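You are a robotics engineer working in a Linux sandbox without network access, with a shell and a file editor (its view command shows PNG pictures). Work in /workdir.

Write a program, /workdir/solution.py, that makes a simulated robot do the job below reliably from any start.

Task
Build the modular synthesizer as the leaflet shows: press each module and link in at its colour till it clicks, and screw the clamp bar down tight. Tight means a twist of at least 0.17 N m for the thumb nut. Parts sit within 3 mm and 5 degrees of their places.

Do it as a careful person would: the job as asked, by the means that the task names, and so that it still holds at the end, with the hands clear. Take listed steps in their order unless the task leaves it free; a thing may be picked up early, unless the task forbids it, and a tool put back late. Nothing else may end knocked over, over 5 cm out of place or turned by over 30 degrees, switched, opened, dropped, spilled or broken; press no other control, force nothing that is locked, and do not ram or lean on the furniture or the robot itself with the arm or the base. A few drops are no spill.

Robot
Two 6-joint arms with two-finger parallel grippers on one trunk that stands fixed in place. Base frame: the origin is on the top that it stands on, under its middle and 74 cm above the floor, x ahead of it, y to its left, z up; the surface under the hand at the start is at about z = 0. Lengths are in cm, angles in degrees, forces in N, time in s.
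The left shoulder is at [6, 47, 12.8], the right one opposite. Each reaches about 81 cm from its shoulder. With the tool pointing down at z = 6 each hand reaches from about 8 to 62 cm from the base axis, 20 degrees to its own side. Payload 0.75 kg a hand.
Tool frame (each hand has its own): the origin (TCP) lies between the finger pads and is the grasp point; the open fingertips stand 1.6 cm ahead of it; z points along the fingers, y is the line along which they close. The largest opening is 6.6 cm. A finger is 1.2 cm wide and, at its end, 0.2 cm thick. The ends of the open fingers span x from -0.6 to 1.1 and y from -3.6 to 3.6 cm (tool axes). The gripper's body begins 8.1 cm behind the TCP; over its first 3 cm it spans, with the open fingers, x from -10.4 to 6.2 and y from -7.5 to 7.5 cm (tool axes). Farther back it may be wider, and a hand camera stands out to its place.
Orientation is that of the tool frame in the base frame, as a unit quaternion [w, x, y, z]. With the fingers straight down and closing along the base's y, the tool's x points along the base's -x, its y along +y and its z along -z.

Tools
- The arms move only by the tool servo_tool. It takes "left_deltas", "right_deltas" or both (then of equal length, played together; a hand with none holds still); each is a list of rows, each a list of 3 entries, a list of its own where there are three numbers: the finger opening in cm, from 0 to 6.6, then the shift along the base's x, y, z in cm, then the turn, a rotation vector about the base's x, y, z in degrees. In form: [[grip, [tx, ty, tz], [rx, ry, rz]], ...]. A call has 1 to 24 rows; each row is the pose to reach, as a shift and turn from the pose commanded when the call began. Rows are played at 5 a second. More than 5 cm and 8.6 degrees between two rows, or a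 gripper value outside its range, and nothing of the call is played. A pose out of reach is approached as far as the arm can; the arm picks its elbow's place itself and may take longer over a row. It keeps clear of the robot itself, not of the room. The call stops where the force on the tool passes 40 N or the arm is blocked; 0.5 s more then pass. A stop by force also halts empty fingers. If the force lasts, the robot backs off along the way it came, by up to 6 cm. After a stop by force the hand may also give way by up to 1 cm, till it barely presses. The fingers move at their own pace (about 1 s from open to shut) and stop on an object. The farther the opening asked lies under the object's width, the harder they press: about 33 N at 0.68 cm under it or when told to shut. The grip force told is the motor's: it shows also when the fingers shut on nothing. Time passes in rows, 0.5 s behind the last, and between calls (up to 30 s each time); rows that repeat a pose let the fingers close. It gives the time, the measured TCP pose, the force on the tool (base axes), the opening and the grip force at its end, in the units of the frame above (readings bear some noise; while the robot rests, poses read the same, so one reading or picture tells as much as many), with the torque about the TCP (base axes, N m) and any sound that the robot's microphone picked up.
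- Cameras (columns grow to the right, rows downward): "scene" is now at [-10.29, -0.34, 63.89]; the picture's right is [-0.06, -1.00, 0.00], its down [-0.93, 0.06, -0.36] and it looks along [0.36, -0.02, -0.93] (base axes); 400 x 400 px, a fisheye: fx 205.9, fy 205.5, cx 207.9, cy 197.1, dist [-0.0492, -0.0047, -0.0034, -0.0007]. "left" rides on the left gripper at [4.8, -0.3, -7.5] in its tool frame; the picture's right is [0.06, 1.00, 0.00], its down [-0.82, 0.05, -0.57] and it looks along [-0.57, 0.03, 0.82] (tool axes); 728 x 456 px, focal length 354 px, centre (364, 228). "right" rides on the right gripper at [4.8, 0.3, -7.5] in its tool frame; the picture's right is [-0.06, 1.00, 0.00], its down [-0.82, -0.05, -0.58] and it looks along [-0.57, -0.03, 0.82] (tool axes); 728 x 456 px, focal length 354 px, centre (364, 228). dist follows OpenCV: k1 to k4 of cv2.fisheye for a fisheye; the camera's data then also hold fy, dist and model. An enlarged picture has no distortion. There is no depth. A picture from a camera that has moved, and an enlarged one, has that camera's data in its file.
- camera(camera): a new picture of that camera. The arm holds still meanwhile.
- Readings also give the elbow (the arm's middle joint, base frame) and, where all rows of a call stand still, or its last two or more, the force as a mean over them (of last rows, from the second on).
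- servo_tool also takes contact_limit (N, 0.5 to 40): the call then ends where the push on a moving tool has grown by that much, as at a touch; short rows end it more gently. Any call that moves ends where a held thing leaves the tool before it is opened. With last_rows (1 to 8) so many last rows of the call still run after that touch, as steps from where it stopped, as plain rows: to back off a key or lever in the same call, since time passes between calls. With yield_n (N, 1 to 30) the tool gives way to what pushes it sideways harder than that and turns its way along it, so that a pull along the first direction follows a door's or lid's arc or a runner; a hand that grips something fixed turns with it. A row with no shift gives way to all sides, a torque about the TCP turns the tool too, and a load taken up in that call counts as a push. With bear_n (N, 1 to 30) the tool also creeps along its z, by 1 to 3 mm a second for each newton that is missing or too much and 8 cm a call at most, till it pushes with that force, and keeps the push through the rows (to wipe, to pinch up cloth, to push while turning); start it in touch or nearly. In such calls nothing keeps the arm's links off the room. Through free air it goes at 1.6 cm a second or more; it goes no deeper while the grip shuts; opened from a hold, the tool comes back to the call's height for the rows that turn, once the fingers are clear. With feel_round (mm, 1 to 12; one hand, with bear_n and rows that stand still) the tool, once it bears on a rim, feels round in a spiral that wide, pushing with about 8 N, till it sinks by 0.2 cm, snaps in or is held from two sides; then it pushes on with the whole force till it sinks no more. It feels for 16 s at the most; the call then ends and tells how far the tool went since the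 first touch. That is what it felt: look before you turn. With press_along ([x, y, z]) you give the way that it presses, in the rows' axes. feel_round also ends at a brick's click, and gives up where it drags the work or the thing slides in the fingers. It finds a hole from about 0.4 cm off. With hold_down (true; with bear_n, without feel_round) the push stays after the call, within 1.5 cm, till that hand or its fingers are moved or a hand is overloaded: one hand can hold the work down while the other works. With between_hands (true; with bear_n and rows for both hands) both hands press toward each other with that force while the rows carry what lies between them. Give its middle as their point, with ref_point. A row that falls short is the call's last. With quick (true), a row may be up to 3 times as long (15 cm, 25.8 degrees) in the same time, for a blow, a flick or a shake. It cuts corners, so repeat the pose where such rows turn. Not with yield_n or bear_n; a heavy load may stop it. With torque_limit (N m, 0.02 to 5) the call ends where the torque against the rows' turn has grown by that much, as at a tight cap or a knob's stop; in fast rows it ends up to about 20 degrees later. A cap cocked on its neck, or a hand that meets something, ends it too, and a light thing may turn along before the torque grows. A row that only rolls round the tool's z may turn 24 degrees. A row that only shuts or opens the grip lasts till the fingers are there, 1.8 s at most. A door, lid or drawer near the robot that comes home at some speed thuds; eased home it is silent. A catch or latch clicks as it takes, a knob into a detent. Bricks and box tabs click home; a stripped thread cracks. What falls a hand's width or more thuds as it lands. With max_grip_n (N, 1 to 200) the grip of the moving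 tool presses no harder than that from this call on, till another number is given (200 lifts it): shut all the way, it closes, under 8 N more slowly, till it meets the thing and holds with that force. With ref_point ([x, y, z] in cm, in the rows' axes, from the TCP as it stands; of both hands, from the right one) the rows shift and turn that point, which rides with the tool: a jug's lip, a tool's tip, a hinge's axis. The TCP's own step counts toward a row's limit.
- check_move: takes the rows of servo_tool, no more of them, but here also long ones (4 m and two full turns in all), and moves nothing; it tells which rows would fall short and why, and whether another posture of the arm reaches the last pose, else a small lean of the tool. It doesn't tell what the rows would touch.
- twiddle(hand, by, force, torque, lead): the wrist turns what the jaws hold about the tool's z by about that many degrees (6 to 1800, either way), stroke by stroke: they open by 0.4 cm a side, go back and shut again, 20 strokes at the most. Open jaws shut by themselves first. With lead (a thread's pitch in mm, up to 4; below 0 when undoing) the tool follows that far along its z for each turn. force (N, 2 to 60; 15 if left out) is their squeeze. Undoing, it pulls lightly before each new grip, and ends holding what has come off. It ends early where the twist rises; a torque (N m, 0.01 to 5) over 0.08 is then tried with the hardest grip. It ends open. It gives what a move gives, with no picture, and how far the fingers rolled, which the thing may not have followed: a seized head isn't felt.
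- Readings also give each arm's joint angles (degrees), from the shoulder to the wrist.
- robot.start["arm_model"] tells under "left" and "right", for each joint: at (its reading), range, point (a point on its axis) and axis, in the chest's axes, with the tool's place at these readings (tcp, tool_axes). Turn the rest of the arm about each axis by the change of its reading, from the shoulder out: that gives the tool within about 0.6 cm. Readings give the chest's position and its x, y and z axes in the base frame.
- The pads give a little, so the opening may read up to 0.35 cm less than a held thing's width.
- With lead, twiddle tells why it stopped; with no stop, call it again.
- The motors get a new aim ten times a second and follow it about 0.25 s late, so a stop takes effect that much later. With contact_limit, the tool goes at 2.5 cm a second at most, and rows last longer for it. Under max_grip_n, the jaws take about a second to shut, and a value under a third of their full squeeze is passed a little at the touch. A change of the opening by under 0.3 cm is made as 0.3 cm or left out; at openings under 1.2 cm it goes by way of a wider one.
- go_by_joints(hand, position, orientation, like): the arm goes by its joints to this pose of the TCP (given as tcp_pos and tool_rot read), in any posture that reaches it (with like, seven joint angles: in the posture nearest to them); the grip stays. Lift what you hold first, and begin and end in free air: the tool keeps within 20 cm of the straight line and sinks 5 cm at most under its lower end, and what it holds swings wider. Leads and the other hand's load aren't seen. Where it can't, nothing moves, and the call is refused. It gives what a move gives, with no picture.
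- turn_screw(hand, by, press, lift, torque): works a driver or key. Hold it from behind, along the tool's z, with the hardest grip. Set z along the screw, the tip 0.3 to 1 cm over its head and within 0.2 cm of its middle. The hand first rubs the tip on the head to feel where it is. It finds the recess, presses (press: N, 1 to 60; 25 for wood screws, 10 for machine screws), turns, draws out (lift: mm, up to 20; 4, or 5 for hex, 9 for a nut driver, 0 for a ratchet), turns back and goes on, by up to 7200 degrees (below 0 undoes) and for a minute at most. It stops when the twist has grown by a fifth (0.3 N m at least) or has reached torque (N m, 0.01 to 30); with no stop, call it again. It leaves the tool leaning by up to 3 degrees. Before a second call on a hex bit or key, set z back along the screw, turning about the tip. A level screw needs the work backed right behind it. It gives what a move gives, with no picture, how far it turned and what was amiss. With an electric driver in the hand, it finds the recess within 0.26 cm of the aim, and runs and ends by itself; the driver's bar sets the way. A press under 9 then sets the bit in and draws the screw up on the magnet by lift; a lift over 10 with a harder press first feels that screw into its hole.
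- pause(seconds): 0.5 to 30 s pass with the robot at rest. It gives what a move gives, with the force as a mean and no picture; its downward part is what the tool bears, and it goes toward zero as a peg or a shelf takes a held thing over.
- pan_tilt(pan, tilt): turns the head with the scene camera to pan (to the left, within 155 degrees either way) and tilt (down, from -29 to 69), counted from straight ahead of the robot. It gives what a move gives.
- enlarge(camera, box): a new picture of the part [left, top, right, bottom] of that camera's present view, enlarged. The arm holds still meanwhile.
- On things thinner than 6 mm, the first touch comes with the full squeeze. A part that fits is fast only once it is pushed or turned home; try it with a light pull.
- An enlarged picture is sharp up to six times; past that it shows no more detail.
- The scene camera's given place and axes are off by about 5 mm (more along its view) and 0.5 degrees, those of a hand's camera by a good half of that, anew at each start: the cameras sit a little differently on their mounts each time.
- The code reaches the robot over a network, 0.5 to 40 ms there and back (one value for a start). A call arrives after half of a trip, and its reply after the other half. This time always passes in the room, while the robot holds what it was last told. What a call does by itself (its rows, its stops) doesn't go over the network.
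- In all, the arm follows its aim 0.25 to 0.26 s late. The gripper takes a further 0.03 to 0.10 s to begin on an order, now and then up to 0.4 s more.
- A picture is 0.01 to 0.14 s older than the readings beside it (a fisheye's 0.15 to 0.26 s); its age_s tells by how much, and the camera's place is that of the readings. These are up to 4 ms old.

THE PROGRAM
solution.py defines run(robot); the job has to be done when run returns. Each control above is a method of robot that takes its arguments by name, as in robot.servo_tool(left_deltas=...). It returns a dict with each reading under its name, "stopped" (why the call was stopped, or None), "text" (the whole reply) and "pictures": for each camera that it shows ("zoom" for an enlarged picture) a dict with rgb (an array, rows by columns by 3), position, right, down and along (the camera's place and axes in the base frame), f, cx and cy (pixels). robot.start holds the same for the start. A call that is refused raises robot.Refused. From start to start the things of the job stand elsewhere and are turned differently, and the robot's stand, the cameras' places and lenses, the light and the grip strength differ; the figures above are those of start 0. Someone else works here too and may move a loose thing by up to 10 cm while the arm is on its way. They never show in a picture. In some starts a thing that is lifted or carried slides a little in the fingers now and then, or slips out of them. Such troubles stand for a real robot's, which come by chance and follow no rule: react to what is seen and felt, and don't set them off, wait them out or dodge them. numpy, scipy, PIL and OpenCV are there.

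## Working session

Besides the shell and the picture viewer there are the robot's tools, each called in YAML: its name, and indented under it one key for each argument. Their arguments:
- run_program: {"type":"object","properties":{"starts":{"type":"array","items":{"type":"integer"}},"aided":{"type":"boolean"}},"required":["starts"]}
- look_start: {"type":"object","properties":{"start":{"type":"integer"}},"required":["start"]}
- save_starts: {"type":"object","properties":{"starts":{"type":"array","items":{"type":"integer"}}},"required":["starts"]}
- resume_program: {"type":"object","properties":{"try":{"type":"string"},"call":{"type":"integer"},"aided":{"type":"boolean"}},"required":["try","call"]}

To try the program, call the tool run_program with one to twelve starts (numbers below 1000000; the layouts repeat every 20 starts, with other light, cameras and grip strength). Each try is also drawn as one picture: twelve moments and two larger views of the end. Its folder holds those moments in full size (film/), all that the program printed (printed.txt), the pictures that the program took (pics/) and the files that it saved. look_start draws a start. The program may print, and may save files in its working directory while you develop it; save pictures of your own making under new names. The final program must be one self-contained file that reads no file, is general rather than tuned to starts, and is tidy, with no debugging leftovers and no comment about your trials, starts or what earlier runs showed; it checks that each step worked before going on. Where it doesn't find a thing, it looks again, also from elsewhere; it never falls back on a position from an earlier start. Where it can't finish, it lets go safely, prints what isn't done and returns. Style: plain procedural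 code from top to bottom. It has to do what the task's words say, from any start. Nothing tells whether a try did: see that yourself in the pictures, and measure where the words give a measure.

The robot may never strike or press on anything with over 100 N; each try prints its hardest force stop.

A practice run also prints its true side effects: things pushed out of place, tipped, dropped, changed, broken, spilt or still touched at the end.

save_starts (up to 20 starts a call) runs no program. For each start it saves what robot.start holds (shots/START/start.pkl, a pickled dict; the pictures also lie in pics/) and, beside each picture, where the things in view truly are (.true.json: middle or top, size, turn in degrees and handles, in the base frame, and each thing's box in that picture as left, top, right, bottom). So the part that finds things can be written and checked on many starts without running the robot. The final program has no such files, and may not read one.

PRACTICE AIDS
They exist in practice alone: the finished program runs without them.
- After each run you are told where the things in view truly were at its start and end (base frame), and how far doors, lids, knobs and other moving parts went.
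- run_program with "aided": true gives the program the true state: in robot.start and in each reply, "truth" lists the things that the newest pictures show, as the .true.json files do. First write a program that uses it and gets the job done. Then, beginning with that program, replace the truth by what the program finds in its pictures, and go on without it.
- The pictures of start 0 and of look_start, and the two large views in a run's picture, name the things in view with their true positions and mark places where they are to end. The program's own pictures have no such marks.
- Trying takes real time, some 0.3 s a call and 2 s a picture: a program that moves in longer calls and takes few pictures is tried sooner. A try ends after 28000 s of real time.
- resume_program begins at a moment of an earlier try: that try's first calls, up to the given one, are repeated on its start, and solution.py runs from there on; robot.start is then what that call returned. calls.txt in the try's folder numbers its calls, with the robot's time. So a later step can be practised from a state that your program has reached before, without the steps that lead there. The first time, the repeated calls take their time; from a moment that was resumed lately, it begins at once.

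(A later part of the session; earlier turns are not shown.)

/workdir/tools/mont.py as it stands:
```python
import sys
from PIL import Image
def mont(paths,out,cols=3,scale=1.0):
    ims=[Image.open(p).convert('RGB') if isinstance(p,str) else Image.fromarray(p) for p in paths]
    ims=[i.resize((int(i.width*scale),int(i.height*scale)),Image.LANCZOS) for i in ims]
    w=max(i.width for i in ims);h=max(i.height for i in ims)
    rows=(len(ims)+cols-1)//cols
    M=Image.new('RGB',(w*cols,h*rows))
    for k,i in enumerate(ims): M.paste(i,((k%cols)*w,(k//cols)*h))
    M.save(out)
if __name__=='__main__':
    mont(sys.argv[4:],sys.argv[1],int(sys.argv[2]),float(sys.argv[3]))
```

```bash
cd /workdir; cat dev/f_look.py dev/g_plan.py
```

```text
# ---------------------------------------------------------------- looking

# Spreads of an arm's errors: at the start, and by how much they change over a long move.
ERRORS_AT_START = np.array([1.2, 0.5, 0.6, 3.0, 1.3, 2.0, 0.7, 0.7, 0.3])
ERRORS_DRIFT = np.array([0.15, 0.15, 0.15, 0.4, 0.35, 0.3, 0.12, 0.12, 0.08])


def camera_pose(picture):
    pose = shift(*picture["position"])
    axes = np.column_stack([picture[axis] for axis in ("right", "down", "along")])
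    pose[:3, :3] = Rotation.from_matrix(axes).as_matrix()
    return pose


def enlarge_scene(world, point, half):
    """An enlargement of the head camera's picture about a point."""
    lens = world.head.lens
    x, y, z = apply(inverse(world.head.pose), point)
    slant = np.arctan2(np.hypot(x, y), z)
    slant *= 1 + sum(k * slant ** (2 * n + 2) for n, k in enumerate(lens["dist"]))
    spot = unit(np.array([x, y])) * slant * (lens["f"], lens["fy"]) + (lens["cx"], lens["cy"])
    spot = np.clip(spot, half, np.array(lens["rgb"].shape[1::-1]) - half)
    return world.robot.enlarge(camera="scene", box=np.append(spot - half, spot + half).tolist())["pictures"]["zoom"]


def aim_head(world, pan, tilt):
    take(world, world.robot.pan_tilt(pan=pan, tilt=tilt))
    take(world, world.robot.pause(seconds=0.5))
    world.head.lens = world.robot.camera(camera="scene")["pictures"]["scene"]
    world.head.pose = camera_pose(world.head.lens)


def survey(world, aside=24):
    """A view of the whole table from the head, with the hands out of the way."""
    for arm in world.arms:
        park(world, arm, aside)
    picture = stitch([enlarge_scene(world, (x, y, 0), 54) for x in (37, 13) for y in (31, -1, -33)])
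    world.head.tint = colour_cast(picture["rgb"], world.head.tint)
    return develop(picture, world.head, np.eye(4), world.head.tint)


def hand_view(world, arm):
    picture = take(world, world.robot.camera(camera=arm.name))["pictures"][arm.name]
    arm.tint = colour_cast(picture["rgb"], arm.tint)
    view = develop(picture, arm, arm.mount, arm.tint)
    view.riders = [(shape(finger_solids(FINGER_SHADE, arm.width)), np.eye(4))]
    return view


def find_mount(world, arm):
    """The open fingertips show where the camera truly sits on the hand."""
    roots = finger_solids(((-1.0, (-2, 2), (0.3, 2.2)), (-3.0, (-3, 2), (0.3, 3))), arm.width)
    tips = new_thing("fingers", "fingers", finger_solids(FINGER_TIP, arm.width, "hole") + roots, np.eye(4))
    view, camera = hand_view(world, arm), SimpleNamespace(pose=arm.mount)
    view.body, view.mount, view.riders = camera, np.eye(4), []
    changes = np.array([shift(*step) for step in itertools.product(np.arange(-1, 1.01, 0.12), repeat=3)])
    camera.pose = inverse(changes[rate(view, outline(view, [], [tips]), changes).argmax()]) @ camera.pose
    fit([view], [], [tips], [(camera, spreads(0.3, 0.3, 0.3, 0.3))], (8, 4, 3), [arm.mount])
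    if tips.match > 0.7:
        arm.mount = camera.pose
    return tips.match > 0.7


def in_view(world, view):
    things = [thing for thing in standing(world) if thing.kind in MIDDLES or thing is world.board]
    for thing in things:
        thing.sighted, thing.match = len(outline(view, standing(world), [thing]).owner), 0.0
    return [thing for thing in things if thing.sighted >= 12]


def register(world, arm, view, focus):
    """Fit the hand and the things in its view to each other, and learn the arm's errors from that."""
    way = np.abs(arm.joints - arm.looked_at).max()
    arm.doubt, arm.looked_at = arm.doubt + np.diag(ERRORS_DRIFT ** 2) * np.clip(way / 30, 0.15, 1), arm.joints
    effect = np.column_stack([jacobian(arm, arm.joints), np.eye(6)[:, :3]])
    doubt, expected, wanted = effect @ arm.doubt @ effect.T, arm.pose, in_view(world, view)
    if not wanted:
        return
    before = [thing.pose for thing in wanted]
    swivel(view, standing(world), wanted, np.clip(2.5 * np.sqrt(np.trace(doubt[3:, 3:])), 1.8, 9))
    left = fit([view], standing(world), wanted, [(arm, doubt)] + [(thing, doubt_of(thing)) for thing in wanted],
               (12, 7, 4, 3), [expected] + before)[:6, :6]
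    for thing, pose in zip(wanted, before):
        if thing.match < 0.35 or not (thing is focus or thing is world.case):
            thing.pose = pose
    if sum(thing.sighted * thing.match for thing in wanted) > 0.35 * sum(thing.sighted for thing in wanted):
        gain, seen = arm.doubt @ effect.T @ np.linalg.inv(doubt), arm.pose
        for _ in range(2):
            arm.errors = arm.errors + gain @ gap(pose_at(arm, arm.joints), seen)
        arm.doubt = arm.doubt - gain @ (doubt - left) @ gain.T
    arm.pose = pose_at(arm, arm.joints)


def look(world, arm, focus=None):
    """Take a picture with a hand's camera and bring up to date how it holds its load, where it is and what it sees."""
    view, load = hand_view(world, arm), arm.load
    if load:
        axes = block_diag(arm.pose[:3, :3], arm.pose[:3, :3])
        doubt = axes @ np.diag(np.square([0.25, 0.1, 0.25, 2, 6, 2])) @ axes.T
        fit([view], standing(world), [load], [(load, doubt)], (14, 8, 4, 3))
        load.likeness = likeness(view, standing(world), load)
        arm.carried = inverse(arm.pose) @ load.pose
        view.riders.append((load.shape, arm.carried))
    register(world, arm, view, focus)
    if load:
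        load.pose = arm.pose @ arm.carried
    return view


def misjudged(world, arm):
    """By how much the head camera sees the load lie aside of where its hand takes it to be, reckoned from the case."""
    load, case, head, believed = arm.load, world.case, SimpleNamespace(pose=world.head.pose), arm.load.pose
    view = develop(enlarge_scene(world, (middle(load) + middle(case)) / 2, 40), head, np.eye(4), world.head.tint)
    hand = SimpleNamespace(shape=shape(HAND_BODY + finger_solids(FINGER_SHADE, arm.width)), pose=arm.pose)
    things = standing(world) + [hand]
    fit([view], things + [load], [case], [(head, spreads(0.3, 0.3, 0.3, 0.3))], (12, 7, 4))
    if case.sighted > 150 and case.match < 0.25:
        raise Mishap("the case isn't where it was")
    free = [(head, spreads(0.1, 0.1, 0.1, 0.1)), (load, spreads(0.25, 0.04, 0.4, 0.5))]
    fit([view], things, [case, load], free, (9, 5, 3))
    miss, load.pose = gap(believed, load.pose)[:3] * (1, 1, 0), believed
    return miss * (load.sighted > 20 and load.match > 0.5 and case.sighted > 60 and case.match > 0.4)


def viewpoints(world, arm, point, distance):
    """Poses from which a hand's camera has a point in plain view, the easiest first."""
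    target = arm.mount[:3, 3] + turn(y=-19)[:3, 2] * distance
    poses = np.array([shift(*point) @ turn(z=yaw) @ turn(y=lean) @ DOWN @ shift(*-target)
                      for yaw in range(0, 360, 30) for lean in (-24, -10, 5, 20, 40)])
    joints, eyes = joints_for(arm, poses), (poses @ arm.mount)[:, :3, 3]
    slants = np.degrees(np.arccos(unit(eyes - point)[:, 2]))
    costs = strain(joints, 5) + ((slants - 28) / 15) ** 2 + np.abs(joints - arm.joints).max(1) / 200
    things, skin = standing(world), hand_skin(OPEN)
    big = [thing for thing in things if thing.kind not in MIDDLES or size(middle(thing) - point) > 2]
    for index in np.argsort(costs)[:np.isfinite(costs).sum()]:
        if (cast(big, eyes[index], unit(point - eyes[index])[None])[0][0] > distance - 2
                and room(things, arm, poses[index], skin) > 0.8):
            yield poses[index]


def look_at(world, point, distance, skip=0, arms=None, focus=None):
    """Look at a point with the nearer hand that can; skip passes over the easiest viewpoints."""
    for arm in arms or sorted(world.arms, key=lambda arm: size(arm.shoulder - point)):
        poses = list(itertools.islice(viewpoints(world, arm, point, distance), skip + 1))
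        if poses:
            call_up(world, arm)
            if arm.grip < OPEN:
                fingers(world, arm, OPEN)
            travel(world, arm, poses[-1])
            return look(world, arm, focus)
    raise Mishap("neither hand can get a view")


def inspect(world, part):
    """Take a close look at a loose part and settle how it lies; False if it isn't about where it was."""
    spot, glimpsed = middle(part), False
    for attempt in range(4):
        view = look_at(world, spot, 13 + 0.7 * part.span, 4 * ((attempt + part.mishaps) % 4), focus=part)
        plain = tell_ends(world, view, part)
        known = (merit(world, view, part), part.pose, part.sighted, part.match, part.likeness)
        if part.kind in ("link", "nut") or not seen_well(part):
            if hunt(world, view, part, foot(part), 0.8, askew(part)) < 1.05 * known[0] or not seen_well(part):
                _, part.pose, part.sighted, part.match, part.likeness = known
            plain = tell_ends(world, view, part)
        if seen_well(part) and part.match < 0.8 and mistaken(world, view, part):
            return False
        glimpsed |= seen_well(part)
        if (seen_well(part) and plain) or (attempt and not glimpsed):
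            break
    return glimpsed


def review(world, view):
    """Find anew, in a view from the head, whatever isn't where it was last seen."""
    lost = []
    for part in world.parts:
        if part.fitted or any(arm.load is part for arm in world.arms):
            continue
        known = part.pose
        if known is not None:
            fit([view], standing(world), [part], [(part, doubt_of(part))])
            merit(world, view, part)
            part.pose = known
        if known is None or (part.sighted >= 10 and part.match + part.likeness < 0.8):
            lost.append((part, known))
            part.pose = known if part is world.case else None
    for part, known in lost:
        if not find_part(world, view, part) and part is world.case:
            part.pose = known


def hidden_spots(world, eye, spots):
    """Those of these spots that can't be seen from a standpoint."""
    return cast(standing(world), eye, unit(spots - eye))[0] < np.linalg.norm(spots - eye, axis=1)


def search_by_hand(world, part):
    """Look with the hands' cameras into the case and wherever else the head can't see, the nearest places first."""
    spots = np.array([(x, y, floor(world, (x, y, 0)) + 0.6)
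                      for x in np.arange(4, 48, 1.5) for y in np.arange(-45, 45, 1.5)])
    spots = spots[(clearance(standing(world), spots) > 0.4) & hidden_spots(world, world.head.pose[:3, 3], spots)]
    centre = middle(world.case)
    spots = np.vstack([centre + 4 * UP, spots[np.argsort(np.linalg.norm(spots - centre, axis=1))]])
    for _ in range(10):
        away = np.linalg.norm(spots - spots[0], axis=1)
        unseen = away > 3
        with contextlib.suppress(Mishap):
            view = look_at(world, spots[0], 24, part.mishaps)
            if find_part(world, view, part) and inspect(world, part):
                return True
            unseen &= hidden_spots(world, camera_of(view)[:3, 3], spots) | (away > 10)
        part.pose, spots = None, spots[unseen]
        if not len(spots):
            break
    return False


def locate(world, part):
    """Find a loose part: where it was last seen, else anywhere on the table."""
    for aside in (None, 24, 4):
        if aside:
            for other in (part, *look_alikes(world, part)):
                other.pose = other.pose if other.fitted else None
            review(world, survey(world, aside))
        if part.pose is not None and inspect(world, part):
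            return
    part.pose = None
    if not search_by_hand(world, part):
        raise Mishap("it can't be found")


# ---------------------------------------------------------------- planning grasps

STAND_OFF = 3.0
# By how much the fingers open wider than a part: as a rule, and what may be chosen from to pick it up.
SIDE_ROOM, SIDE_ROOMS = 1.0, (1.5, 1.0, 0.55)
MOVE_COST = 3.0
# kind: how far above its seat a part is let go, and how far it has to be lifted to come clear
LET_GO = {"module": 1.4, "link": 0.4, "nut": 0.7, "bar": 0.15}
HOVER = {"module": 2.6, "link": 0.9, "nut": 1.3, "bar": 2.9}
LIFT = {"module": 4.0, "link": 2.5, "nut": 2.5, "bar": 3.5}
# kind: how much wider than the part the fingers open at its seat
LET_GO_ROOM = {"module": 0.5, "link": 0.3, "nut": 0.5, "bar": 0.5}


def holds_about(centre, across, width, leans, depths, cost=0.0, inward=-UP, offset=0.25):
    """Ways to pinch a part across an axis, leaning about that axis, with the tips at these depths past a centre."""
    holds, across = [], np.array(across, float)
    for lean, depth, side in itertools.product(leans, depths, (1, -1)):
        pose, along = shift(*centre), turn(*across * lean)[:3, :3] @ inward
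        pose[:3, :3] = np.column_stack([np.cross(across * side, along), across * side, along])
        holds.append(SimpleNamespace(pose=pose @ shift(-offset, 0, depth - 1.6), width=width, lean=lean,
                                     cost=cost + 1.5 * (depths[0] - depth)))
    return holds


def either_way(*angles):
    return sorted({sign * a for a in angles for sign in (-1, 1)})


X, Y = np.eye(3)[:2]
HOLDS = {
    "module": (holds_about((0, 0, 1.9), X, 1.2, either_way(0, 15, 30), (1.05,))
               + holds_about((0, 0, 1.9), Y, 3.0, either_way(0, 20, 32, 40, 48, 58, 70, 82), (0.9,), 0.2)
               + [hold for inward in (X, -X) for hold in
                  holds_about((0, -2.8, -1.6), UP, 3.7, either_way(0, 20), (0.3,), 1.2, inward)]),
    "link": (holds_about((0, 0, 1.0), Y, 1.22, (0, 20, 45, 70), (0.5,))
             + holds_about((0, 0, 0.85), X, 3.0, (0, 20, 32, 40, 48, 58), (0.4, 0.17, -0.05, -0.28), 0.2)
             + holds_about((0, 0, 0.85), X, 3.0, (72, 90, 110, 130, 145, 170), (0.4, 0.17, 0.0), 0.2)
             + holds_about((0, 0, 0.9), UP, 1.8, either_way(0, 20), (0.05, -0.15), 1.5, Y, 0.3)),
    "nut": (holds_about((0, 0, 1.03), Y, 2.5, (0,), (0.6, 0.3), offset=0.0)
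            + holds_about((0, 0, 1.03), Y, 2.5, (22, 35, 45, 55, 90), (0.5, 0.3), 0.2)
            + holds_about((0, 0, 0.75), Y, 2.5, (125, 135, 145, 160, 180), (0.5, 0.3, 0.15), 0.2)
            + [hold for offset in (-0.15, 0.7) for hold in
               holds_about((0, 0, 1.03), Y, 2.5, range(0, 181, 20), (0.1,), 2.0, offset=offset)]
            + holds_about((0, 0, 0.78), UP, 1.55, (0,), (0.45, 0.15), 1.5, Y)),
    "bar": [hold for x in either_way(0, 2.5, 5) for hold in
            holds_about((x, 0, 0.45), Y, 1.4, either_way(0, 15, 30), (0.25, 0.0), 0.2 * abs(x))],
}


def open_stops(world, part):
    """Poses in which a part can be set down on the way: level, clear of other things and spread over the table."""
    others, stops = standing(world, part)[1:], []
    spots = np.array([(x, y, floor(world, (x, y, 0)))
                      for x in np.arange(13, 41, 2.0) for y in np.arange(-38, 38.1, 2.0)])
    space = clearance(others[1:], spots + (0, 0, 1.2), 9.0)
    as_it_lies = int(np.argmax([np.abs(rest[2, :2]) @ np.abs(part.pose[2, :2]) + rest[2, 2] * part.pose[2, 2]
                                for rest in RESTS[part.kind]]))
    rests = {"module": {0, 1, 2}, "nut": {0, 2, as_it_lies}, "link": {0, as_it_lies} - {1}, "bar": {0}}[part.kind]
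    for rest, yaw in itertools.product([RESTS[part.kind][k] for k in rests], range(0, 360, 30)):
        if part.kind == "nut" and abs(rest[2, 2]) > 0.99 and yaw:
            continue
        skin, chosen = apply(resting(part, rest, yaw, (0, 0, 0)), part.skin), []
        outer = skin[ConvexHull(skin[:, :2]).vertices]
        corners = np.concatenate([outer[:, :2] + 0.8 * unit(outer[:, :2]), np.full((len(outer), 1), 0.3)], axis=1)
        for index in np.argsort(np.abs(spots[:, 1]) / 30 - np.minimum(space, 4 + part.span / 3), kind="stable"):
            spot = spots[index]
            if len(chosen) >= 14 or space[index] < 2.5:
                break
            if any(size(spot - other) < 4 + abs(spot[1]) / 4 for other in chosen):
                continue
            below = clearance([world.table, world.board], corners + spot)
            if np.ptp(below) < 0.05 and clearance(others[1:], skin + spot).min() > 1.2:
                chosen.append(spot)
        stops += [resting(part, rest, yaw, spot) for spot in chosen]
    return stops


def hand_poses(part, pose):
    """Tool poses for each hold and each look-alike turn of a part."""
    return pose @ np.array(ALIKE[part.kind])[None] @ np.array([hold.pose for hold in HOLDS[part.kind]])[:, None]


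def rough_costs(world, part, pose):
    """For each arm, hold and look-alike turn: the cost of holding a part there, things in the way aside."""
    tools = hand_poses(part, pose)
    lean = np.degrees(np.arccos(np.clip(-tools[..., 2, 2], -1, 1)))
    corners = np.concatenate([corners for _, corners in HAND_BODY] + [block((-0.3, 0.9), both(1.5), (1.6,))])
    lowest = (tools[..., 2:3, :3] @ corners.T).min((-1, -2)) + tools[..., 2, 3]
    fine = (lean < 62) & (lowest > floor(world, pose[:3, 3]) + 0.05)
    costs = np.full((len(world.arms),) + fine.shape, np.inf)
    for arm, cost in zip(world.arms, costs):
        tool = tools[fine]
        steps = (tool, tool @ shift(z=-STAND_OFF), shift(z=LIFT[part.kind] + 1) @ tool)
        cost[fine] = np.max([strain(joints_for(arm, step), 3) for step in steps], axis=0) + 0.6 * (lean[fine] / 45) ** 2
    return costs + np.array([hold.cost for hold in HOLDS[part.kind]])[:, None] / 2


def tightness(world, part, arm, tool, width, side_rooms):
    """A cost for how near the hand comes to things at a grasp and on its ways, and the opening that fits."""
    things = standing(world, part)
    for side_room in side_rooms:
        skin = hand_skin(width + side_room)
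        if all(room(things, arm, pose, skin) > 0 for pose in (tool, tool @ shift(z=-STAND_OFF), shift(z=2) @ tool)):
            body = room(things, arm, tool, [column[-len(BODY_SKIN):] for column in skin])
            cost = 0.8 * max(0.0, 1 - body) + 4 * max(0.0, 0.8 - room([world.stand], arm, tool, skin))
            return cost + 2.0 * (side_room == SIDE_ROOMS[-1]), width + side_room
    return np.inf, None


def suits_seat(part, hold):
    """A nut is brought to its stud by a hand that stands over it, ready to turn it."""
    return part.kind != "nut" or (hold.lean == 0 and hold.cost < 1)


def plan(world, part, goal, tried=()):
    """The cheapest chain of moves to the goal, each an arm, a hold, the pose taken from and the pose brought to.

    Tool poses like those that have been tried already cost more.
    """
    holds, stops = HOLDS[part.kind], [part.pose, goal]
    costs = np.array([rough_costs(world, part, pose) for pose in stops])
    costs[1][:, [not suits_seat(part, hold) for hold in holds]] = np.inf
    for tool in tried:
        unlike = np.abs(inverse(tool) @ hand_poses(part, part.pose) - np.eye(4))
        costs[0] += 1.5 * (unlike < (0.25, 0.25, 0.25, 2)).all((-1, -2))
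    openings, best = {}, costs.min(-1).reshape(2, -1)
    while True:
        chains, reach, back = [], np.where(np.arange(len(stops)) == 0, 0.0, np.inf), []
        for count in range(1, 5):
            taken = reach[:, None] + best
            put = taken.min(0) + best + MOVE_COST
            back.append((taken.argmin(0), put.argmin(1)))
            reach = put.min(1)
            chains.append((reach[1], count))
            reach[:2] = np.inf
        total, count = min(chains)
        if len(stops) == 2 and total > 2 * MOVE_COST + 1:
            stops += open_stops(world, part)
            costs = np.concatenate([costs] + [rough_costs(world, part, pose)[None] for pose in stops[2:]])
            best = costs.min(-1).reshape(len(stops), -1)
            if len(stops) > 2:
                continue
        if not np.isfinite(total):
            return None
        moves, end, sound = [], 1, True
        for sources, keys in back[count - 1::-1]:
            key = keys[end]
            arm, hold = divmod(key, len(holds))
            poses = []
            for stop in (end, sources[key]):
                twin = costs[stop, arm, hold].argmin()
                poses.append(stops[stop] @ ALIKE[part.kind][twin])
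                if sound and (stop, key, twin) not in openings:
                    side_rooms = {0: SIDE_ROOMS, 1: [LET_GO_ROOM[part.kind]]}.get(stop, [SIDE_ROOM])
                    extra, openings[stop, key, twin] = tightness(
                        world, part, world.arms[arm], poses[-1] @ holds[hold].pose, holds[hold].width, side_rooms)
                    costs[stop, arm, hold, twin] += extra
                    best[stop, key], sound = costs[stop, arm, hold].min(), extra == 0
            moves.insert(0, SimpleNamespace(arm=world.arms[arm], hold=holds[hold], end=poses[0], start=poses[1],
                                            opening=openings.get((stop, key, twin)), skew=np.eye(4)))
            end = sources[key]
        if sound:
            return moves


def tight_move(world, part, seed):
    """For a part in a tight spot: of many grasps that are somewhat askew, the one that leaves the most room.

    The leaflet is taken to stand close behind the board; here it gets the benefit of the doubt.
    """
    leaflet = SimpleNamespace(shape=world.leaflet.shape, pose=world.leaflet.pose @ shift(y=0.6))
    things = [leaflet if thing is world.leaflet else thing for thing in standing(world, part)]
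    dice, best = np.random.default_rng(seed), (-0.3, None)
    for _ in range(8000):
        arm, hold, twin = (choice[dice.integers(len(choice))]
                           for choice in (world.arms, HOLDS[part.kind], ALIKE[part.kind]))
        slide, roll, lean, yaw = dice.uniform(-1, 1, 4) * (0.4, 14, 180 if part.kind in ("link", "nut") else 10, 14)
        skew = shift(0.25, 0, 1.3) @ turn(y=lean) @ turn(roll, 0, yaw) @ shift(slide - 0.25, 0, -1.3)
        tool, cost = part.pose @ twin @ hold.pose @ skew, (hold.cost + abs(slide) + np.hypot(roll, yaw) / 20) / 8
        steps = np.array([tool, tool @ shift(z=-STAND_OFF), shift(z=LIFT[part.kind]) @ tool])
        if tool[2, 2] < -0.5 and 0.25 - cost > best[0] and np.isfinite(strain(joints_for(arm, steps), 3)).all():
            points, margins = hand_skin(hold.width + 0.7)
            spare = min(room(things, arm, step, (points, margins / 3)) for step in steps)
            if spare > -0.1 and min(spare, 0.25) - cost > best[0]:
                move = SimpleNamespace(arm=arm, hold=hold, start=part.pose @ twin, opening=hold.width + 0.7, skew=skew)
                best = (min(spare, 0.25) - cost, move)
    if not best[1]:
        raise Mishap("no hand can take it as it lies")
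    return best[1]
```

```bash
cd /workdir; ls runs/035_start112 | head -30; grep -n "" runs/035_start112/log.txt | sed -n '/fit_part  blue link/,$p' | sed 's/look \(left\|right\) err \[[^]]*\]/look \1/' | cut -c1-170 | head -120
```

```text
H0137.jpg
H0219.jpg
H0309.jpg
H0326.jpg
H0408.jpg
H0475.jpg
H0490.jpg
H0599.jpg
H0820.jpg
L0023.jpg
L0026.jpg
L0035.jpg
L0037.jpg
L0039.jpg
L0042.jpg
L0047.jpg
L0052.jpg
L0071.jpg
L0081.jpg
L0083.jpg
L0088.jpg
L0103.jpg
L0113.jpg
L0115.jpg
L0120.jpg
L0125.jpg
L0127.jpg
L0129.jpg
L0131.jpg
L0133.jpg
334:[1025 1319s] fit_part  blue link
335:[1025 1319s]   carry  blue link 
336:[1025 1319s]     locate  blue link
337:[1025 1319s]       inspect  blue link
338:[1032 1336s]         look left | blue link 68/0.87; yellow link 34/0.91; red link 38/1.00
339:[1032 1336s]         hunt blue link 37 [24.49 23.61  1.68] tilt 90 68/0.87/0.96
340:[1032 1336s]     plan l w3.0 l48 (42/48) from [24.08 24.18  1.68] t90 to [38.19 -1.71  6.81]
341:[1032 1336s]     pick  blue link 
342:[1036 1342s]       look left | blue link 78/0.83
343:[1040 1345s]       look left | blue link 76/0.80
344:[1045 1350s]       look left | blue link 61/0.89 | carried [ 0.03 -0.02 -0.12  0.36  3.07  0.48] w 2.9 like 0.93
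345:[1045 1350s]     insert  left 
346:[1049 1357s]       look left | case 41/0.78; blue link 63/0.97 | carried [ 0.05 -0.02 -0.19  0.41  4.32  0.53] w 2.87 like 0.93
347:[1050 1359s]       DROP blue link [39.04 -1.63  8.62] (-0.014317169360998805, np.float64(-0.9458379283655893))
348:[1052 1361s]       MISHAP test drop
349:[1052 1361s]     MISHAP test drop
350:[1052 1361s]   blue link: test drop
351:[1052 1361s]   recover 
352:[1052 1361s]     survey 
353:[1062 1371s]     find blue link False False
354:[1062 1371s]   carry  blue link 
355:[1062 1371s]     locate  blue link
356:[1062 1371s]       survey  
357:[1068 1371s]       find blue link False False
358:[1068 1371s]       survey  
359:[1076 1378s]       find blue link False False
360:[1076 1378s]       search_by_hand  blue link
361:[1083 1395s]         look right | case 692/0.77
362:[1083 1395s]         find blue link False False
363:[1087 1404s]         look right | case 501/0.80
364:[1087 1404s]         find blue link False False
365:[1089 1406s]         look right | case 201/0.67
366:[1089 1406s]         find blue link False False
367:[1096 1420s]         look left | case 288/0.77
368:[1096 1420s]         find blue link False False
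369:[1102 1432s]         look right | 
370:[1102 1432s]         find blue link False False
371:[1107 1440s]         look left | 
372:[1107 1440s]         find blue link False False
373:[1110 1445s]         look left | 
374:[1110 1445s]         find blue link False False
375:[1110 1445s]       MISHAP it can't be found
376:[1110 1445s]     MISHAP it can't be found
377:[1110 1445s]   blue link: it can't be found
378:[1110 1445s]   recover 
379:[1110 1445s]     survey 
380:[1118 1450s]     find blue link False False
381:[1118 1450s]   carry  blue link 
382:[1118 1450s]     locate  blue link
383:[1118 1450s]       survey  
384:[1124 1450s]       find blue link False False
385:[1124 1450s]       survey  
386:[1132 1457s]       find blue link False False
387:[1132 1457s]       search_by_hand  blue link
388:[1138 1472s]         look right | case 668/0.84; yellow link 27/0.89
389:[1138 1472s]         find blue link False False
390:[1142 1480s]         look right | case 784/0.77
391:[1142 1480s]         find blue link False False
392:[1144 1483s]         look right | case 457/0.73
393:[1144 1483s]         hunt blue link 6 [44.52 -6.53  2.58] tilt 91 39/0.51/0.83
394:[1144 1483s]         find blue link True (array([44.52, -6.53,  2.58]), 91, '')
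395:[1144 1483s]         inspect  blue link
396:[1150 1499s]           look right | case 718/0.63; blue link 33/0.48
397:[1150 1499s]           hunt blue link 6 [45.31 -5.86  0.83] tilt 87 24/0.58/0.94
398:[1150 1499s]     plan None
399:[1150 1499s]     MISHAP no hand can take it as it lies
400:[1150 1499s]   blue link: no hand can take it as it lies
401:[1150 1499s]   recover 
402:[1150 1499s]     survey 
403:[1160 1524s]   carry  blue link 
404:[1160 1524s]     locate  blue link
405:[1160 1524s]       inspect  blue link
406:[1165 1536s]         look right | case 584/0.65; blue link 22/0.59
407:[1165 1536s]         hunt blue link 9 [45.23 -5.99  1.29] tilt 89 25/0.76/0.94
408:[1165 1536s]     plan None
409:[1165 1536s]     MISHAP no hand can take it as it lies
410:[1165 1536s]   blue link: no hand can take it as it lies
411:[1165 1536s]   recover 
412:[1166 1555s]     survey 
413:[1176 1566s]   carry  blue link 
414:[1176 1566s]     locate  blue link
415:[1176 1566s]       inspect  blue link
416:[1181 1577s]         look right | case 393/0.71; blue link 17/0.24
417:[1181 1577s]         hunt blue link 1 [44.91 -6.76  1.42] tilt 63 22/0.36/0.79
418:[1186 1588s]         look right | case 626/0.63; blue link 25/0.68
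419:[1186 1588s]         hunt blue link 8 [45.41 -5.7   1.4 ] tilt 101 24/0.75/0.97
420:[1186 1588s]     plan None
421:[1186 1588s]     MISHAP no hand can take it as it lies
422:[1186 1588s]   blue link: no hand can take it as it lies
423:[1186 1588s]   recover 
424:[1186 1588s]     survey 
425:[1196 1618s]   carry  blue link 
426:[1196 1618s]     locate  blue link
427:[1196 1618s]       inspect  blue link
428:[1201 1630s]         look right | case 605/0.65; blue link 24/0.71
429:[1201 1630s]         hunt blue link 7 [45.22 -5.97  1.29] tilt 90 25/0.68/0.93
430:[1201 1630s]     plan None
431:[1201 1630s]     MISHAP no hand can take it as it lies
432:[1201 1630s]   blue link: no hand can take it as it lies
433:[1201 1630s]   recover 
434:[1201 1630s]     survey 
435:[1211 1659s]   carry  blue link 
436:[1211 1659s]     locate  blue link
437:[1211 1659s]       inspect  blue link
438:[1216 1671s]         look right | case 596/0.65; blue link 25/0.68
439:[1216 1671s]         hunt blue link 8 [45.37 -5.71  1.3 ] tilt 97 24/0.75/0.96
440:[1216 1671s]     plan None
441:[1216 1671s]     MISHAP no hand can take it as it lies
442:[1216 1671s]   blue link: no hand can take it as it lies
443:[1216 1671s]   recover 
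444:[1217 1691s]     survey 
445:[1227 1702s]   carry  blue link 
446:[1227 1702s]     locate  blue link
447:[1227 1702s]       inspect  blue link
448:[1232 1714s]         look right | case 598/0.64; blue link 26/0.69
449:[1232 1714s]         hunt blue link 8 [45.33 -5.83  1.4 ] tilt 94 26/0.69/0.96
450:[1232 1714s]     plan None
451:[1232 1714s]     MISHAP no hand can take it as it lies
452:[1232 1714s]   blue link: no hand can take it as it lies
453:[1232 1714s]   recover 
```

```bash
cd /workdir; grep -n "" runs/035_start117/log.txt | sed -n '/DROP left thumb/,$p' | sed 's/look \(left\|right\) err \[[^]]*\]/look \1/' | cut -c1-170 | head -150
```

```text
235:[534 640s]       DROP left thumb nut [39.43  2.79  9.44] (-0.9270577271309608, 0.7201991439191655)
236:[536 642s]       MISHAP test drop
237:[536 642s]     MISHAP test drop
238:[536 642s]   left thumb nut: test drop
239:[536 642s]   recover 
240:[536 642s]     survey 
241:[545 651s]     mistaken left thumb nut [26.11 48.01  1.28]
242:[545 651s]     mistaken left thumb nut [26.11 48.01  1.28]
243:[545 651s]     find left thumb nut True (array([36.09, 26.55,  1.74]), 95, '')
244:[545 651s]   carry  left thumb nut 
245:[545 651s]     locate  left thumb nut
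246:[545 651s]       inspect  left thumb nut
247:[549 662s]         look left | left thumb nut 57/0.30
248:[549 662s]         favour left thumb nut 0.24
249:[549 662s]         hunt left thumb nut 3 [36.07 26.67  2.22] tilt 91 53/0.40/0.70
250:[549 662s]         favour left thumb nut 0.24
251:[551 665s]         look left | case 37/0.57; left thumb nut 49/0.20
252:[551 665s]         favour left thumb nut -0.73
253:[551 665s]         hunt left thumb nut 3 [36.78 27.04  1.46] tilt 98 38/0.42/0.92
254:[551 665s]         favour left thumb nut 0.77
255:[551 665s]       survey  
256:[559 670s]       mistaken left thumb nut [22.28  7.23  3.  ]
257:[559 670s]       mistaken left thumb nut [22.28  7.23  3.  ]
258:[559 670s]       find left thumb nut True (array([36.45, 26.88,  1.47]), 89, '')
259:[559 670s]       find yellow link True (array([22.23,  6.99,  2.65]), 4, '')
260:[559 670s]       inspect  left thumb nut
261:[562 678s]         look left | left thumb nut 48/0.10
262:[562 678s]         favour left thumb nut 0.45
263:[562 678s]         hunt left thumb nut 0 [35.93 26.53  1.78] tilt 25 53/0.28/0.62
264:[562 678s]         favour left thumb nut 0.45
265:[567 688s]         look left | left thumb nut 42/0.19
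266:[567 688s]         favour left thumb nut 0.67
267:[567 688s]         hunt left thumb nut 3 [36.38 26.9   2.31] tilt 89 46/0.41/0.80
268:[567 688s]         favour left thumb nut 0.67
269:[567 688s]       survey  
270:[578 701s]       mistaken left thumb nut [22.28  7.23  3.  ]
271:[578 701s]       mistaken left thumb nut [22.28  7.23  3.  ]
272:[578 701s]       find left thumb nut True (array([27.5, -6.8,  7.4]), 49, '')
273:[578 701s]       find yellow link True (array([22.23,  6.97,  2.64]), 3, '')
274:[578 701s]       inspect  left thumb nut
275:[584 719s]         look right | case 735/0.64; left thumb nut 53/0.11
276:[584 719s]         favour left thumb nut -0.09
277:[584 719s]         hunt left thumb nut 0 [27.21 -6.67  7.22] tilt 54 38/0.37/0.18
278:[584 719s]         favour left thumb nut 0.13
279:[587 725s]         look right | case 638/0.68; left thumb nut 59/0.19; yellow link 18/1.00
280:[587 725s]         favour left thumb nut -0.09
281:[587 725s]         hunt left thumb nut 0 [28.47 -6.8   7.59] tilt 83 48/0.31/0.30
282:[587 725s]         favour left thumb nut -0.03
283:[587 725s]       search_by_hand  left thumb nut
284:[589 729s]         look right | case 694/0.82; blue link 17/0.88; yellow link 21/1.00; red link 23/0.83
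285:[589 729s]         hunt left thumb nut 2 [28.93 -7.85  7.55] tilt 49 28/0.57/0.38
286:[589 729s]         hunt left thumb nut 2 [28.94 -7.81  7.56] tilt 49 29/0.48/0.39
287:[589 729s]         hunt yellow link 1 [29.43 -8.09  7.39] tilt 173 41/0.44/0.31
288:[589 729s]         find left thumb nut True (array([28.94, -7.81,  7.56]), 49, '')
289:[589 729s]         inspect  left thumb nut
290:[591 734s]           look right | case 758/0.63; left thumb nut 54/0.19; red link 15/0.93
291:[591 734s]           relief 0.09
292:[591 734s]           hunt left thumb nut 2 [28.59 -7.06  5.93] tilt 98 22/0.50/0.49
293:[591 734s]           relief 0.09
294:[594 740s]           look right | case 732/0.70; left thumb nut 50/0.28
295:[594 740s]           favour left thumb nut -0.34
296:[594 740s]           hunt left thumb nut 2 [29.08 -7.42  7.49] tilt 77 46/0.48/0.38
297:[594 740s]           favour left thumb nut -0.42
298:[597 746s]         look right | case 522/0.71
299:[597 746s]         hunt left thumb nut 1 [29.85 -6.77  7.  ] tilt 45 35/0.49/0.25
300:[597 746s]         find left thumb nut False False
301:[599 749s]         look right | case 370/0.58
302:[599 749s]         find left thumb nut False False
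303:[605 761s]         look left | case 245/0.86
304:[605 761s]         find left thumb nut False False
305:[611 774s]         look right | case 189/0.62
306:[611 774s]         find left thumb nut False False
307:[616 785s]         look left | case 181/0.86; right thumb nut 22/1.00; yellow link 32/1.00; red link 16/0.88
308:[616 785s]         hunt left thumb nut 0 [29.08 -7.33  5.96] tilt 90 0/0.00/0.00
309:[616 785s]         find left thumb nut False False
310:[619 790s]         look left | case 242/0.75; right thumb nut 12/1.00; yellow link 15/1.00; red link 21/0.86
311:[619 790s]         hunt left thumb nut 3 [35.25 26.44  2.26] tilt 47 11/0.64/0.96
312:[619 790s]         hunt yellow link 4 [34.31 26.27  1.72] tilt 90 14/0.64/0.91
313:[619 790s]         mistaken left thumb nut [35.25 26.44  2.26]
314:[619 790s]         hunt left thumb nut 4 [43.7  35.71  2.07] tilt 43 37/0.43/0.98
315:[619 790s]         hunt yellow link 2 [43.58 36.18  3.11] tilt 4 38/0.34/0.96
316:[619 790s]         hunt left thumb nut 3 [35.25 26.44  2.26] tilt 47 11/0.64/0.96
317:[619 790s]         hunt yellow link 4 [34.31 26.27  1.72] tilt 90 14/0.64/0.91
318:[619 790s]         mistaken left thumb nut [35.25 26.44  2.26]
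319:[619 790s]         hunt left thumb nut 4 [43.7  35.71  2.07] tilt 43 37/0.43/0.98
320:[619 790s]         hunt yellow link 2 [43.58 36.18  3.11] tilt 4 38/0.34/0.96
321:[619 790s]         hunt left thumb nut 0 [28.81 -7.29  6.12] tilt 47 5/0.40/0.42
322:[619 790s]         find left thumb nut True (array([43.7 , 35.71,  2.07]), 43, '')
323:[619 790s]         inspect  left thumb nut
324:[621 795s]           look left | left thumb nut 46/0.30; blue link 18/1.00
325:[621 795s]           favour left thumb nut 0.17
326:[621 795s]           hunt left thumb nut 3 [43.73 35.18  2.15] tilt 43 45/0.38/0.98
327:[621 795s]           favour left thumb nut 0.17
328:[623 798s]           look left | case 212/0.61; left thumb nut 53/0.34; yellow link 15/0.93; red link 19/0.89
329:[623 798s]           favour left thumb nut 0.43
330:[623 798s]           hunt left thumb nut 2 [43.56 36.14  1.84] tilt 15 48/0.35/0.98
331:[623 798s]           favour left thumb nut 0.43
332:[625 801s]         look left | case 194/0.80
333:[625 801s]         hunt left thumb nut -2 [28.79 50.25  1.25] tilt 90 7/0.00/0.99
334:[625 801s]         hunt left thumb nut 5 [42.98 37.37  2.33] tilt 42 24/0.58/0.93
335:[625 801s]         hunt yellow link 6 [42.93 37.18  3.46] tilt 5 26/0.54/0.95
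336:[625 801s]         find left thumb nut True (array([42.98, 37.37,  2.33]), 42, '')
337:[625 801s]         inspect  left thumb nut
338:[628 806s]           look left | left thumb nut 45/0.00
339:[628 806s]           relief 0.01
340:[628 806s]           hunt left thumb nut -1 [42.92 36.09  3.37] tilt 88 42/0.17/0.33
341:[628 806s]           relief 0.01
342:[631 810s]           look left | left thumb nut 43/0.02
343:[631 810s]           relief 0.07
344:[631 810s]           hunt left thumb nut -1 [43.5  36.36  1.42] tilt 83 32/0.25/0.54
345:[631 810s]           relief 0.07
346:[631 810s]       MISHAP it can't be found
347:[631 810s]     MISHAP it can't be found
348:[631 810s]   left thumb nut: it can't be found
349:[631 810s]   recover 
350:[631 810s]     survey 
351:[639 815s]     find left thumb nut True (array([26.09, 48.  ,  1.28]), 85, '')
352:[639 815s]   carry  left thumb nut 
353:[639 815s]     locate  left thumb nut
354:[639 815s]       inspect  left thumb nut
355:[641 819s]         look left | left thumb nut 51/0.16
356:[641 819s]         favour left thumb nut -0.71
357:[641 819s]         hunt left thumb nut 1 [25.26 47.67  1.77] tilt 91 51/0.33/0.99
358:[641 819s]         favour left thumb nut -0.29
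359:[645 827s]         look left | left thumb nut 33/0.45
360:[645 827s]         favour left thumb nut 0.95
361:[645 827s]         hunt left thumb nut -11 [25.88 46.89  4.83] tilt 86 58/0.02/0.87
362:[645 827s]         favour left thumb nut 0.95
363:[645 827s]       survey  
364:[653 832s]       mistaken left thumb nut [22.28  7.23  3.  ]
365:[653 832s]       mistaken left thumb nut [22.28  7.23  3.  ]
366:[653 832s]       find left thumb nut True (array([35.3 , 26.57,  2.64]), 40, '')
367:[653 832s]       find yellow link True (array([22.23,  6.99,  2.64]), 4, '')
368:[653 832s]       inspect  left thumb nut
369:[656 841s]         look left | left thumb nut 55/0.15
370:[656 841s]         favour left thumb nut -0.34
371:[656 841s]         hunt left thumb nut -1 [36.13 26.71  2.54] tilt 85 50/0.28/0.77
372:[656 841s]         favour left thumb nut 0.2
373:[661 851s]         look left | left thumb nut 58/0.21
374:[661 851s]         relief 0.24
375:[661 851s]         hunt left thumb nut 5 [36.02 26.82  2.81] tilt 87 43/0.47/0.81
376:[661 851s]         relief 0.24
377:[661 851s]       survey  
378:[671 863s]       mistaken left thumb nut [22.22  7.23  3.09]
379:[671 863s]       mistaken left thumb nut [22.22  7.23  3.09]
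380:[671 863s]       find left thumb nut True (array([35.81, 26.37,  2.09]), 88, '')
381:[671 863s]       find yellow link True (array([22.23,  6.98,  2.63]), 3, '')
382:[671 863s]       inspect  left thumb nut
383:[676 877s]         look left | left thumb nut 47/0.17
384:[676 877s]         favour left thumb nut 0.58
```

```bash
cd /workdir; cat dev/e_move.py
```

```text
# ---------------------------------------------------------------- moving

OPEN = 6.6
ROWS = 12
STIFFNESS = np.array([50, 260, 230, 30, 70, 11])  # of the joints, in N m a radian
BODY_SKIN = cloud(HAND_BODY, 1.6)
FINGER_SKIN = np.concatenate([points[(points[:, 2] > low) & (points[:, 2] <= high)]
                              for low, high, spacing in ((0.3, 2, 0.15), (-1.5, 0.3, 0.4), (-9, -1.5, 1.1))
                              for points in [cloud(finger_solids(FINGER, 0.02), spacing)]])


class Mishap(Exception):
    """A step that didn't work out and has to be begun anew."""


def take(world, reply):
    """Note the readings of a reply."""
    for arm in world.arms:
        if f"{arm.name}_tcp_pos" in reply:
            read = shift(*reply[f"{arm.name}_tcp_pos"])
            read[:3, :3] = Rotation.from_quat(np.roll(reply[f"{arm.name}_tool_rot"], -1)).as_matrix()
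            arm.joints, arm.width = solve(arm, read), reply[f"{arm.name}_width"]
            arm.force = np.array(reply.get(f"{arm.name}_mean force") or reply[f"{arm.name}_contact_force"])
            arm.torque, arm.pose = np.array(reply[f"{arm.name}_ft_torque"]), pose_at(arm, arm.joints)
            if arm.load:
                arm.load.pose = arm.pose @ arm.carried
    heard = reply.get("text", "").partition("heard:")[2].split("\n")[0]
    world.popped |= "pop" in heard
    world.clicked = "click" in heard or "snap" in heard or (world.clicked and "pop" not in heard)
    return reply


def play(world, arm, path, touching=False, ease=1.0):
    """Lead the joints through these angles, each ahead by its friction; tells whether the arm was stopped.

    The command keeps its lead over the aim. Afterwards the aim follows the readings, unless the arm is touching.
    """
    for first in range(0, len(path), ROWS):
        steps, last, way, start = [np.zeros(6)], arm.aim, arm.way, forward(arm, arm.command)
        for joints in path[first:first + ROWS]:
            moving = (np.abs(joints - last) > 0.06) & (ease > 0)
            arm.way, last = np.where(moving, np.sign(joints - last), arm.way), np.where(moving, joints, last)
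            command = arm.command + joints - arm.aim + ease * (arm.way - way) * friction(arm, joints)
            step = gap(start, forward(arm, command))
            count = int(max(size((step - steps[-1])[:3]) / 4.8, size((step - steps[-1])[3:]) / 8.2)) + 1
            steps += list(np.linspace(steps[-1], step, count + 1)[1:])
        rows = [[float(arm.grip), step[:3].tolist(), step[3:].tolist()] for step in steps[1:]]
        reply = take(world, world.robot.servo_tool(**{f"{arm.name}_deltas": rows}))
        if reply["stopped"] or "out of reach" in reply["text"]:
            arm.aim, arm.command, arm.way, arm.unsure = arm.joints, arm.joints, np.zeros(6), True
            return True
        trust = 0.0 if touching else 0.7 if len(path) < 4 else 1.0
        arm.aim, arm.command = joints + trust * (arm.joints - joints), command
    return False


def renew_command(world, arm):
    """A stop leaves the commanded pose uncertain; ordering it outright makes it known again."""
    pose = forward(arm, arm.command)
    orientation = np.roll(Rotation.from_matrix(pose[:3, :3]).as_quat(), 1)
    posture = np.insert(arm.command, 2, 0)
    with contextlib.suppress(world.robot.Refused):
        take(world, world.robot.go_by_joints(hand=arm.name, position=pose[:3, 3].tolist(),
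                                             orientation=orientation.tolist(), like=posture.tolist()))
    arm.aim, arm.unsure = arm.joints, False


def slacken(world, arm):
    """Take back the command's lead for friction, so that the arm doesn't pull at what the fingers hold."""
    goal = arm.aim
    arm.aim, arm.way = goal + arm.way * friction(arm, goal), np.zeros(6)
    play(world, arm, [goal], touching=True, ease=0.0)


def friction(arm, joints):
    """By how many degrees each joint trails its command; the shoulder's share grows with the arm's reach."""
    reach = size((links(arm, joints)[4][:3, 3] - arm.shoulder)[:2])
    return np.array([0.22, 0.014 * reach, 0.22, 0.12, 0.15, 0.2])


def divide(arm, corners, stride):
    """Steps from one set of joint angles to the next, over which the tool goes about a stride and turns little."""
    path = []
    for start, end in zip(corners, corners[1:]):
        poses = [forward(arm, start + (end - start) * share) for share in np.linspace(0, 1, 9)]
        steps = [gap(*pair) for pair in zip(poses, poses[1:])]
        count = 8 * max(max(size(step[:3]) / stride, size(step[3:]) / 6) for step in steps)
        path += list(np.linspace(start, end, int(count) + 2)[1:])
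    return path


def straight(world, arm, goal, stride=1.2, **options):
    """Move the tool along a line."""
    start = pose_at(arm, arm.aim)
    step = gap(start, goal)
    count = int(max(size(step[:3]) / stride, size(step[3:]) / 5)) + 1
    path = [joints_for(arm, moved(start, step * (k + 1) / count)) for k in range(count)]
    if not np.isfinite(strain(np.array(path), -3)).all():
        raise Mishap(f"the {arm.name} hand can't reach that far")
    return play(world, arm, path + path[-1:], **options)


def withdraw(world, arm, goal):
    """Draw the hand up along a line; at the end of its reach, by raising the shoulder."""
    try:
        straight(world, arm, goal)
    except Mishap:
        play(world, arm, divide(arm, [arm.aim, arm.aim - (0, 3.5, 0, 0, 0, 0)], 1.2))


def off_by(arm, goal):
    """How far the fingertips are from a goal; the height counts by half, and a degree like 0.7 mm."""
    step = gap(arm.pose, goal)
    return max(size(step[:2]), abs(step[2]) / 2, 0.07 * size(step[3:]))


def settle(world, arm, goal, within_cm=0.1, tries=6):
    """Move along a line through free air and correct till the readings agree."""
    for attempt in range(tries):
        if off_by(arm, goal) < within_cm:
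            return
        if straight(world, arm, goal, ease=0.8 ** attempt):
            raise Mishap(f"the {arm.name} hand was stopped")
    if off_by(arm, goal) > 0.5:
        raise Mishap(f"the {arm.name} hand didn't get there")


def lower(world, arm, tool, start, end, firmly_under=-np.inf, enough=-np.inf):
    """Sink from one height over a tool pose to another, or till something holds the tool up; tells where it got."""
    for height in np.linspace(start, end, int((start - end) / 0.35) + 2)[1:]:
        stopped = straight(world, arm, shift(z=height) @ tool, touching=True)
        reached = arm.pose[2, 3] - tool[2, 3]
        pushing = arm.force[2] > (12.0 if reached < firmly_under else 7.5)
        if stopped or reached < enough or reached - height > (0.35 if pushing else 1.3):
            break
    if reached > height:
        straight(world, arm, shift(z=reached) @ tool, touching=True, ease=0.0)
    return reached


def bear_down(world, arm, tool, force):
    """Aim the soft joints so far past a tool pose that they push straight down with this force."""
    joints = joints_for(arm, shift(z=arm.pose[2, 3] - tool[2, 3]) @ tool)
    torques = np.degrees(jacobian(arm, joints)[2]) / 100 * -force
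    return play(world, arm, [joints + np.degrees(torques / STIFFNESS)] * 2, touching=True, ease=0.0)


def fingers(world, arm, opening, touching=False):
    arm.grip = float(np.clip(opening, 0, OPEN))
    play(world, arm, [arm.aim] * 3, touching)


def holding(arm):
    return arm.hold.width - 0.45 < arm.width < arm.hold.width + 0.3


def hand_skin(width):
    """Points on the hand at this opening, and the distance that each should keep."""
    points = np.concatenate([FINGER_SKIN + np.sign(FINGER_SKIN) * (0, width / 2, 0), BODY_SKIN])
    from_tips = np.maximum(np.abs(points - (0, 0, 1.6)) - (1, width / 2 + 0.5, 1), 0)
    return points, 0.08 + 0.06 * np.linalg.norm(from_tips, axis=1)


def load_skin(arm):
    """The same for a hand together with what it holds."""
    points, margins = hand_skin(arm.width)
    return np.concatenate([points, apply(arm.carried, arm.load.skin)]), np.append(margins, [0.2] * len(arm.load.skin))


def room(things, arm, pose, skin):
    """By how much the hand and the forearm keep more than their distance from these things."""
    frames = links(arm, solve(arm, pose))
    points = np.concatenate([apply(pose, skin[0]), np.linspace(frames[2][:3, 3], frames[4][:3, 3], 8)])
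    return (clearance(things, points, 6.0) - np.append(skin[1], [5.0] * 8)).min()


def travel(world, arm, goal):
    """Take the hand, with what it holds, to a pose by a way that keeps clear of everything."""
    things, start, end = standing(world), arm.aim, joints_for(arm, goal)
    if not np.isfinite(strain(end, -3)):
        raise Mishap(f"the {arm.name} hand can't reach that far")
    skin = load_skin(arm) if arm.load else hand_skin(max(arm.width, arm.grip))
    ends = [room(things, arm, pose_at(arm, joints), skin) for joints in (start, end)]
    best = (-np.inf, None)
    for up, tuck in ((0, 0), (8, 0), (16, 6), (14, 22), (28, 14), (36, 36), (52, 50)):
        lift = np.array([0, -up, tuck, 0, 0, 0])
        corners = [start, np.clip(start + lift, LOW, HIGH), np.clip(end + lift, LOW, HIGH), end] if up else [start, end]
        path = divide(arm, corners, 3.0)
        ramp = 0.5 * np.arange(len(path))
        due = np.minimum(np.minimum(ends[0] + ramp, ends[1] + ramp[::-1]), 2.5)
        rooms = np.array([room(things, arm, pose_at(arm, joints), skin) for joints in path])
        best = max(best, ((rooms - due).min(), path, rooms.min()), key=lambda entry: entry[0])
        if best[0] > -0.1:
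            break
    if best[2] < min(*ends, 0) - 0.3:
        raise Mishap(f"no clear way for the {arm.name} hand")
    if play(world, arm, best[1] + best[1][-1:]):
        dropped = arm.load and not holding(arm)
        raise Mishap("it has slipped out of the fingers" if dropped else f"the {arm.name} hand was stopped on its way")


def park(world, arm, x=24):
    """Take a hand aside, out of the other's way and out of the head camera's view."""
    goal = shift(x, 1.22 * arm.shoulder[1], 30) @ DOWN
    if off_by(arm, goal) > 3:
        travel(world, arm, goal)
    if arm.unsure:
        renew_command(world, arm)


def call_up(world, arm):
    """Only one hand works at a time."""
    for other in world.arms:
        if other is not arm or arm.unsure:
            park(world, other)
```

```bash
cd /workdir; ls runs/035_start117 | grep -E "L05[4-6]"; python3 tools/mont.py view/a.png 2 1.0 runs/035_start117/L0549.jpg runs/035_start117/L0551.jpg runs/035_start117/L0562.jpg runs/035_start117/L0567.jpg
```

```text
L0549.jpg
L0551.jpg
L0562.jpg
L0567.jpg
```

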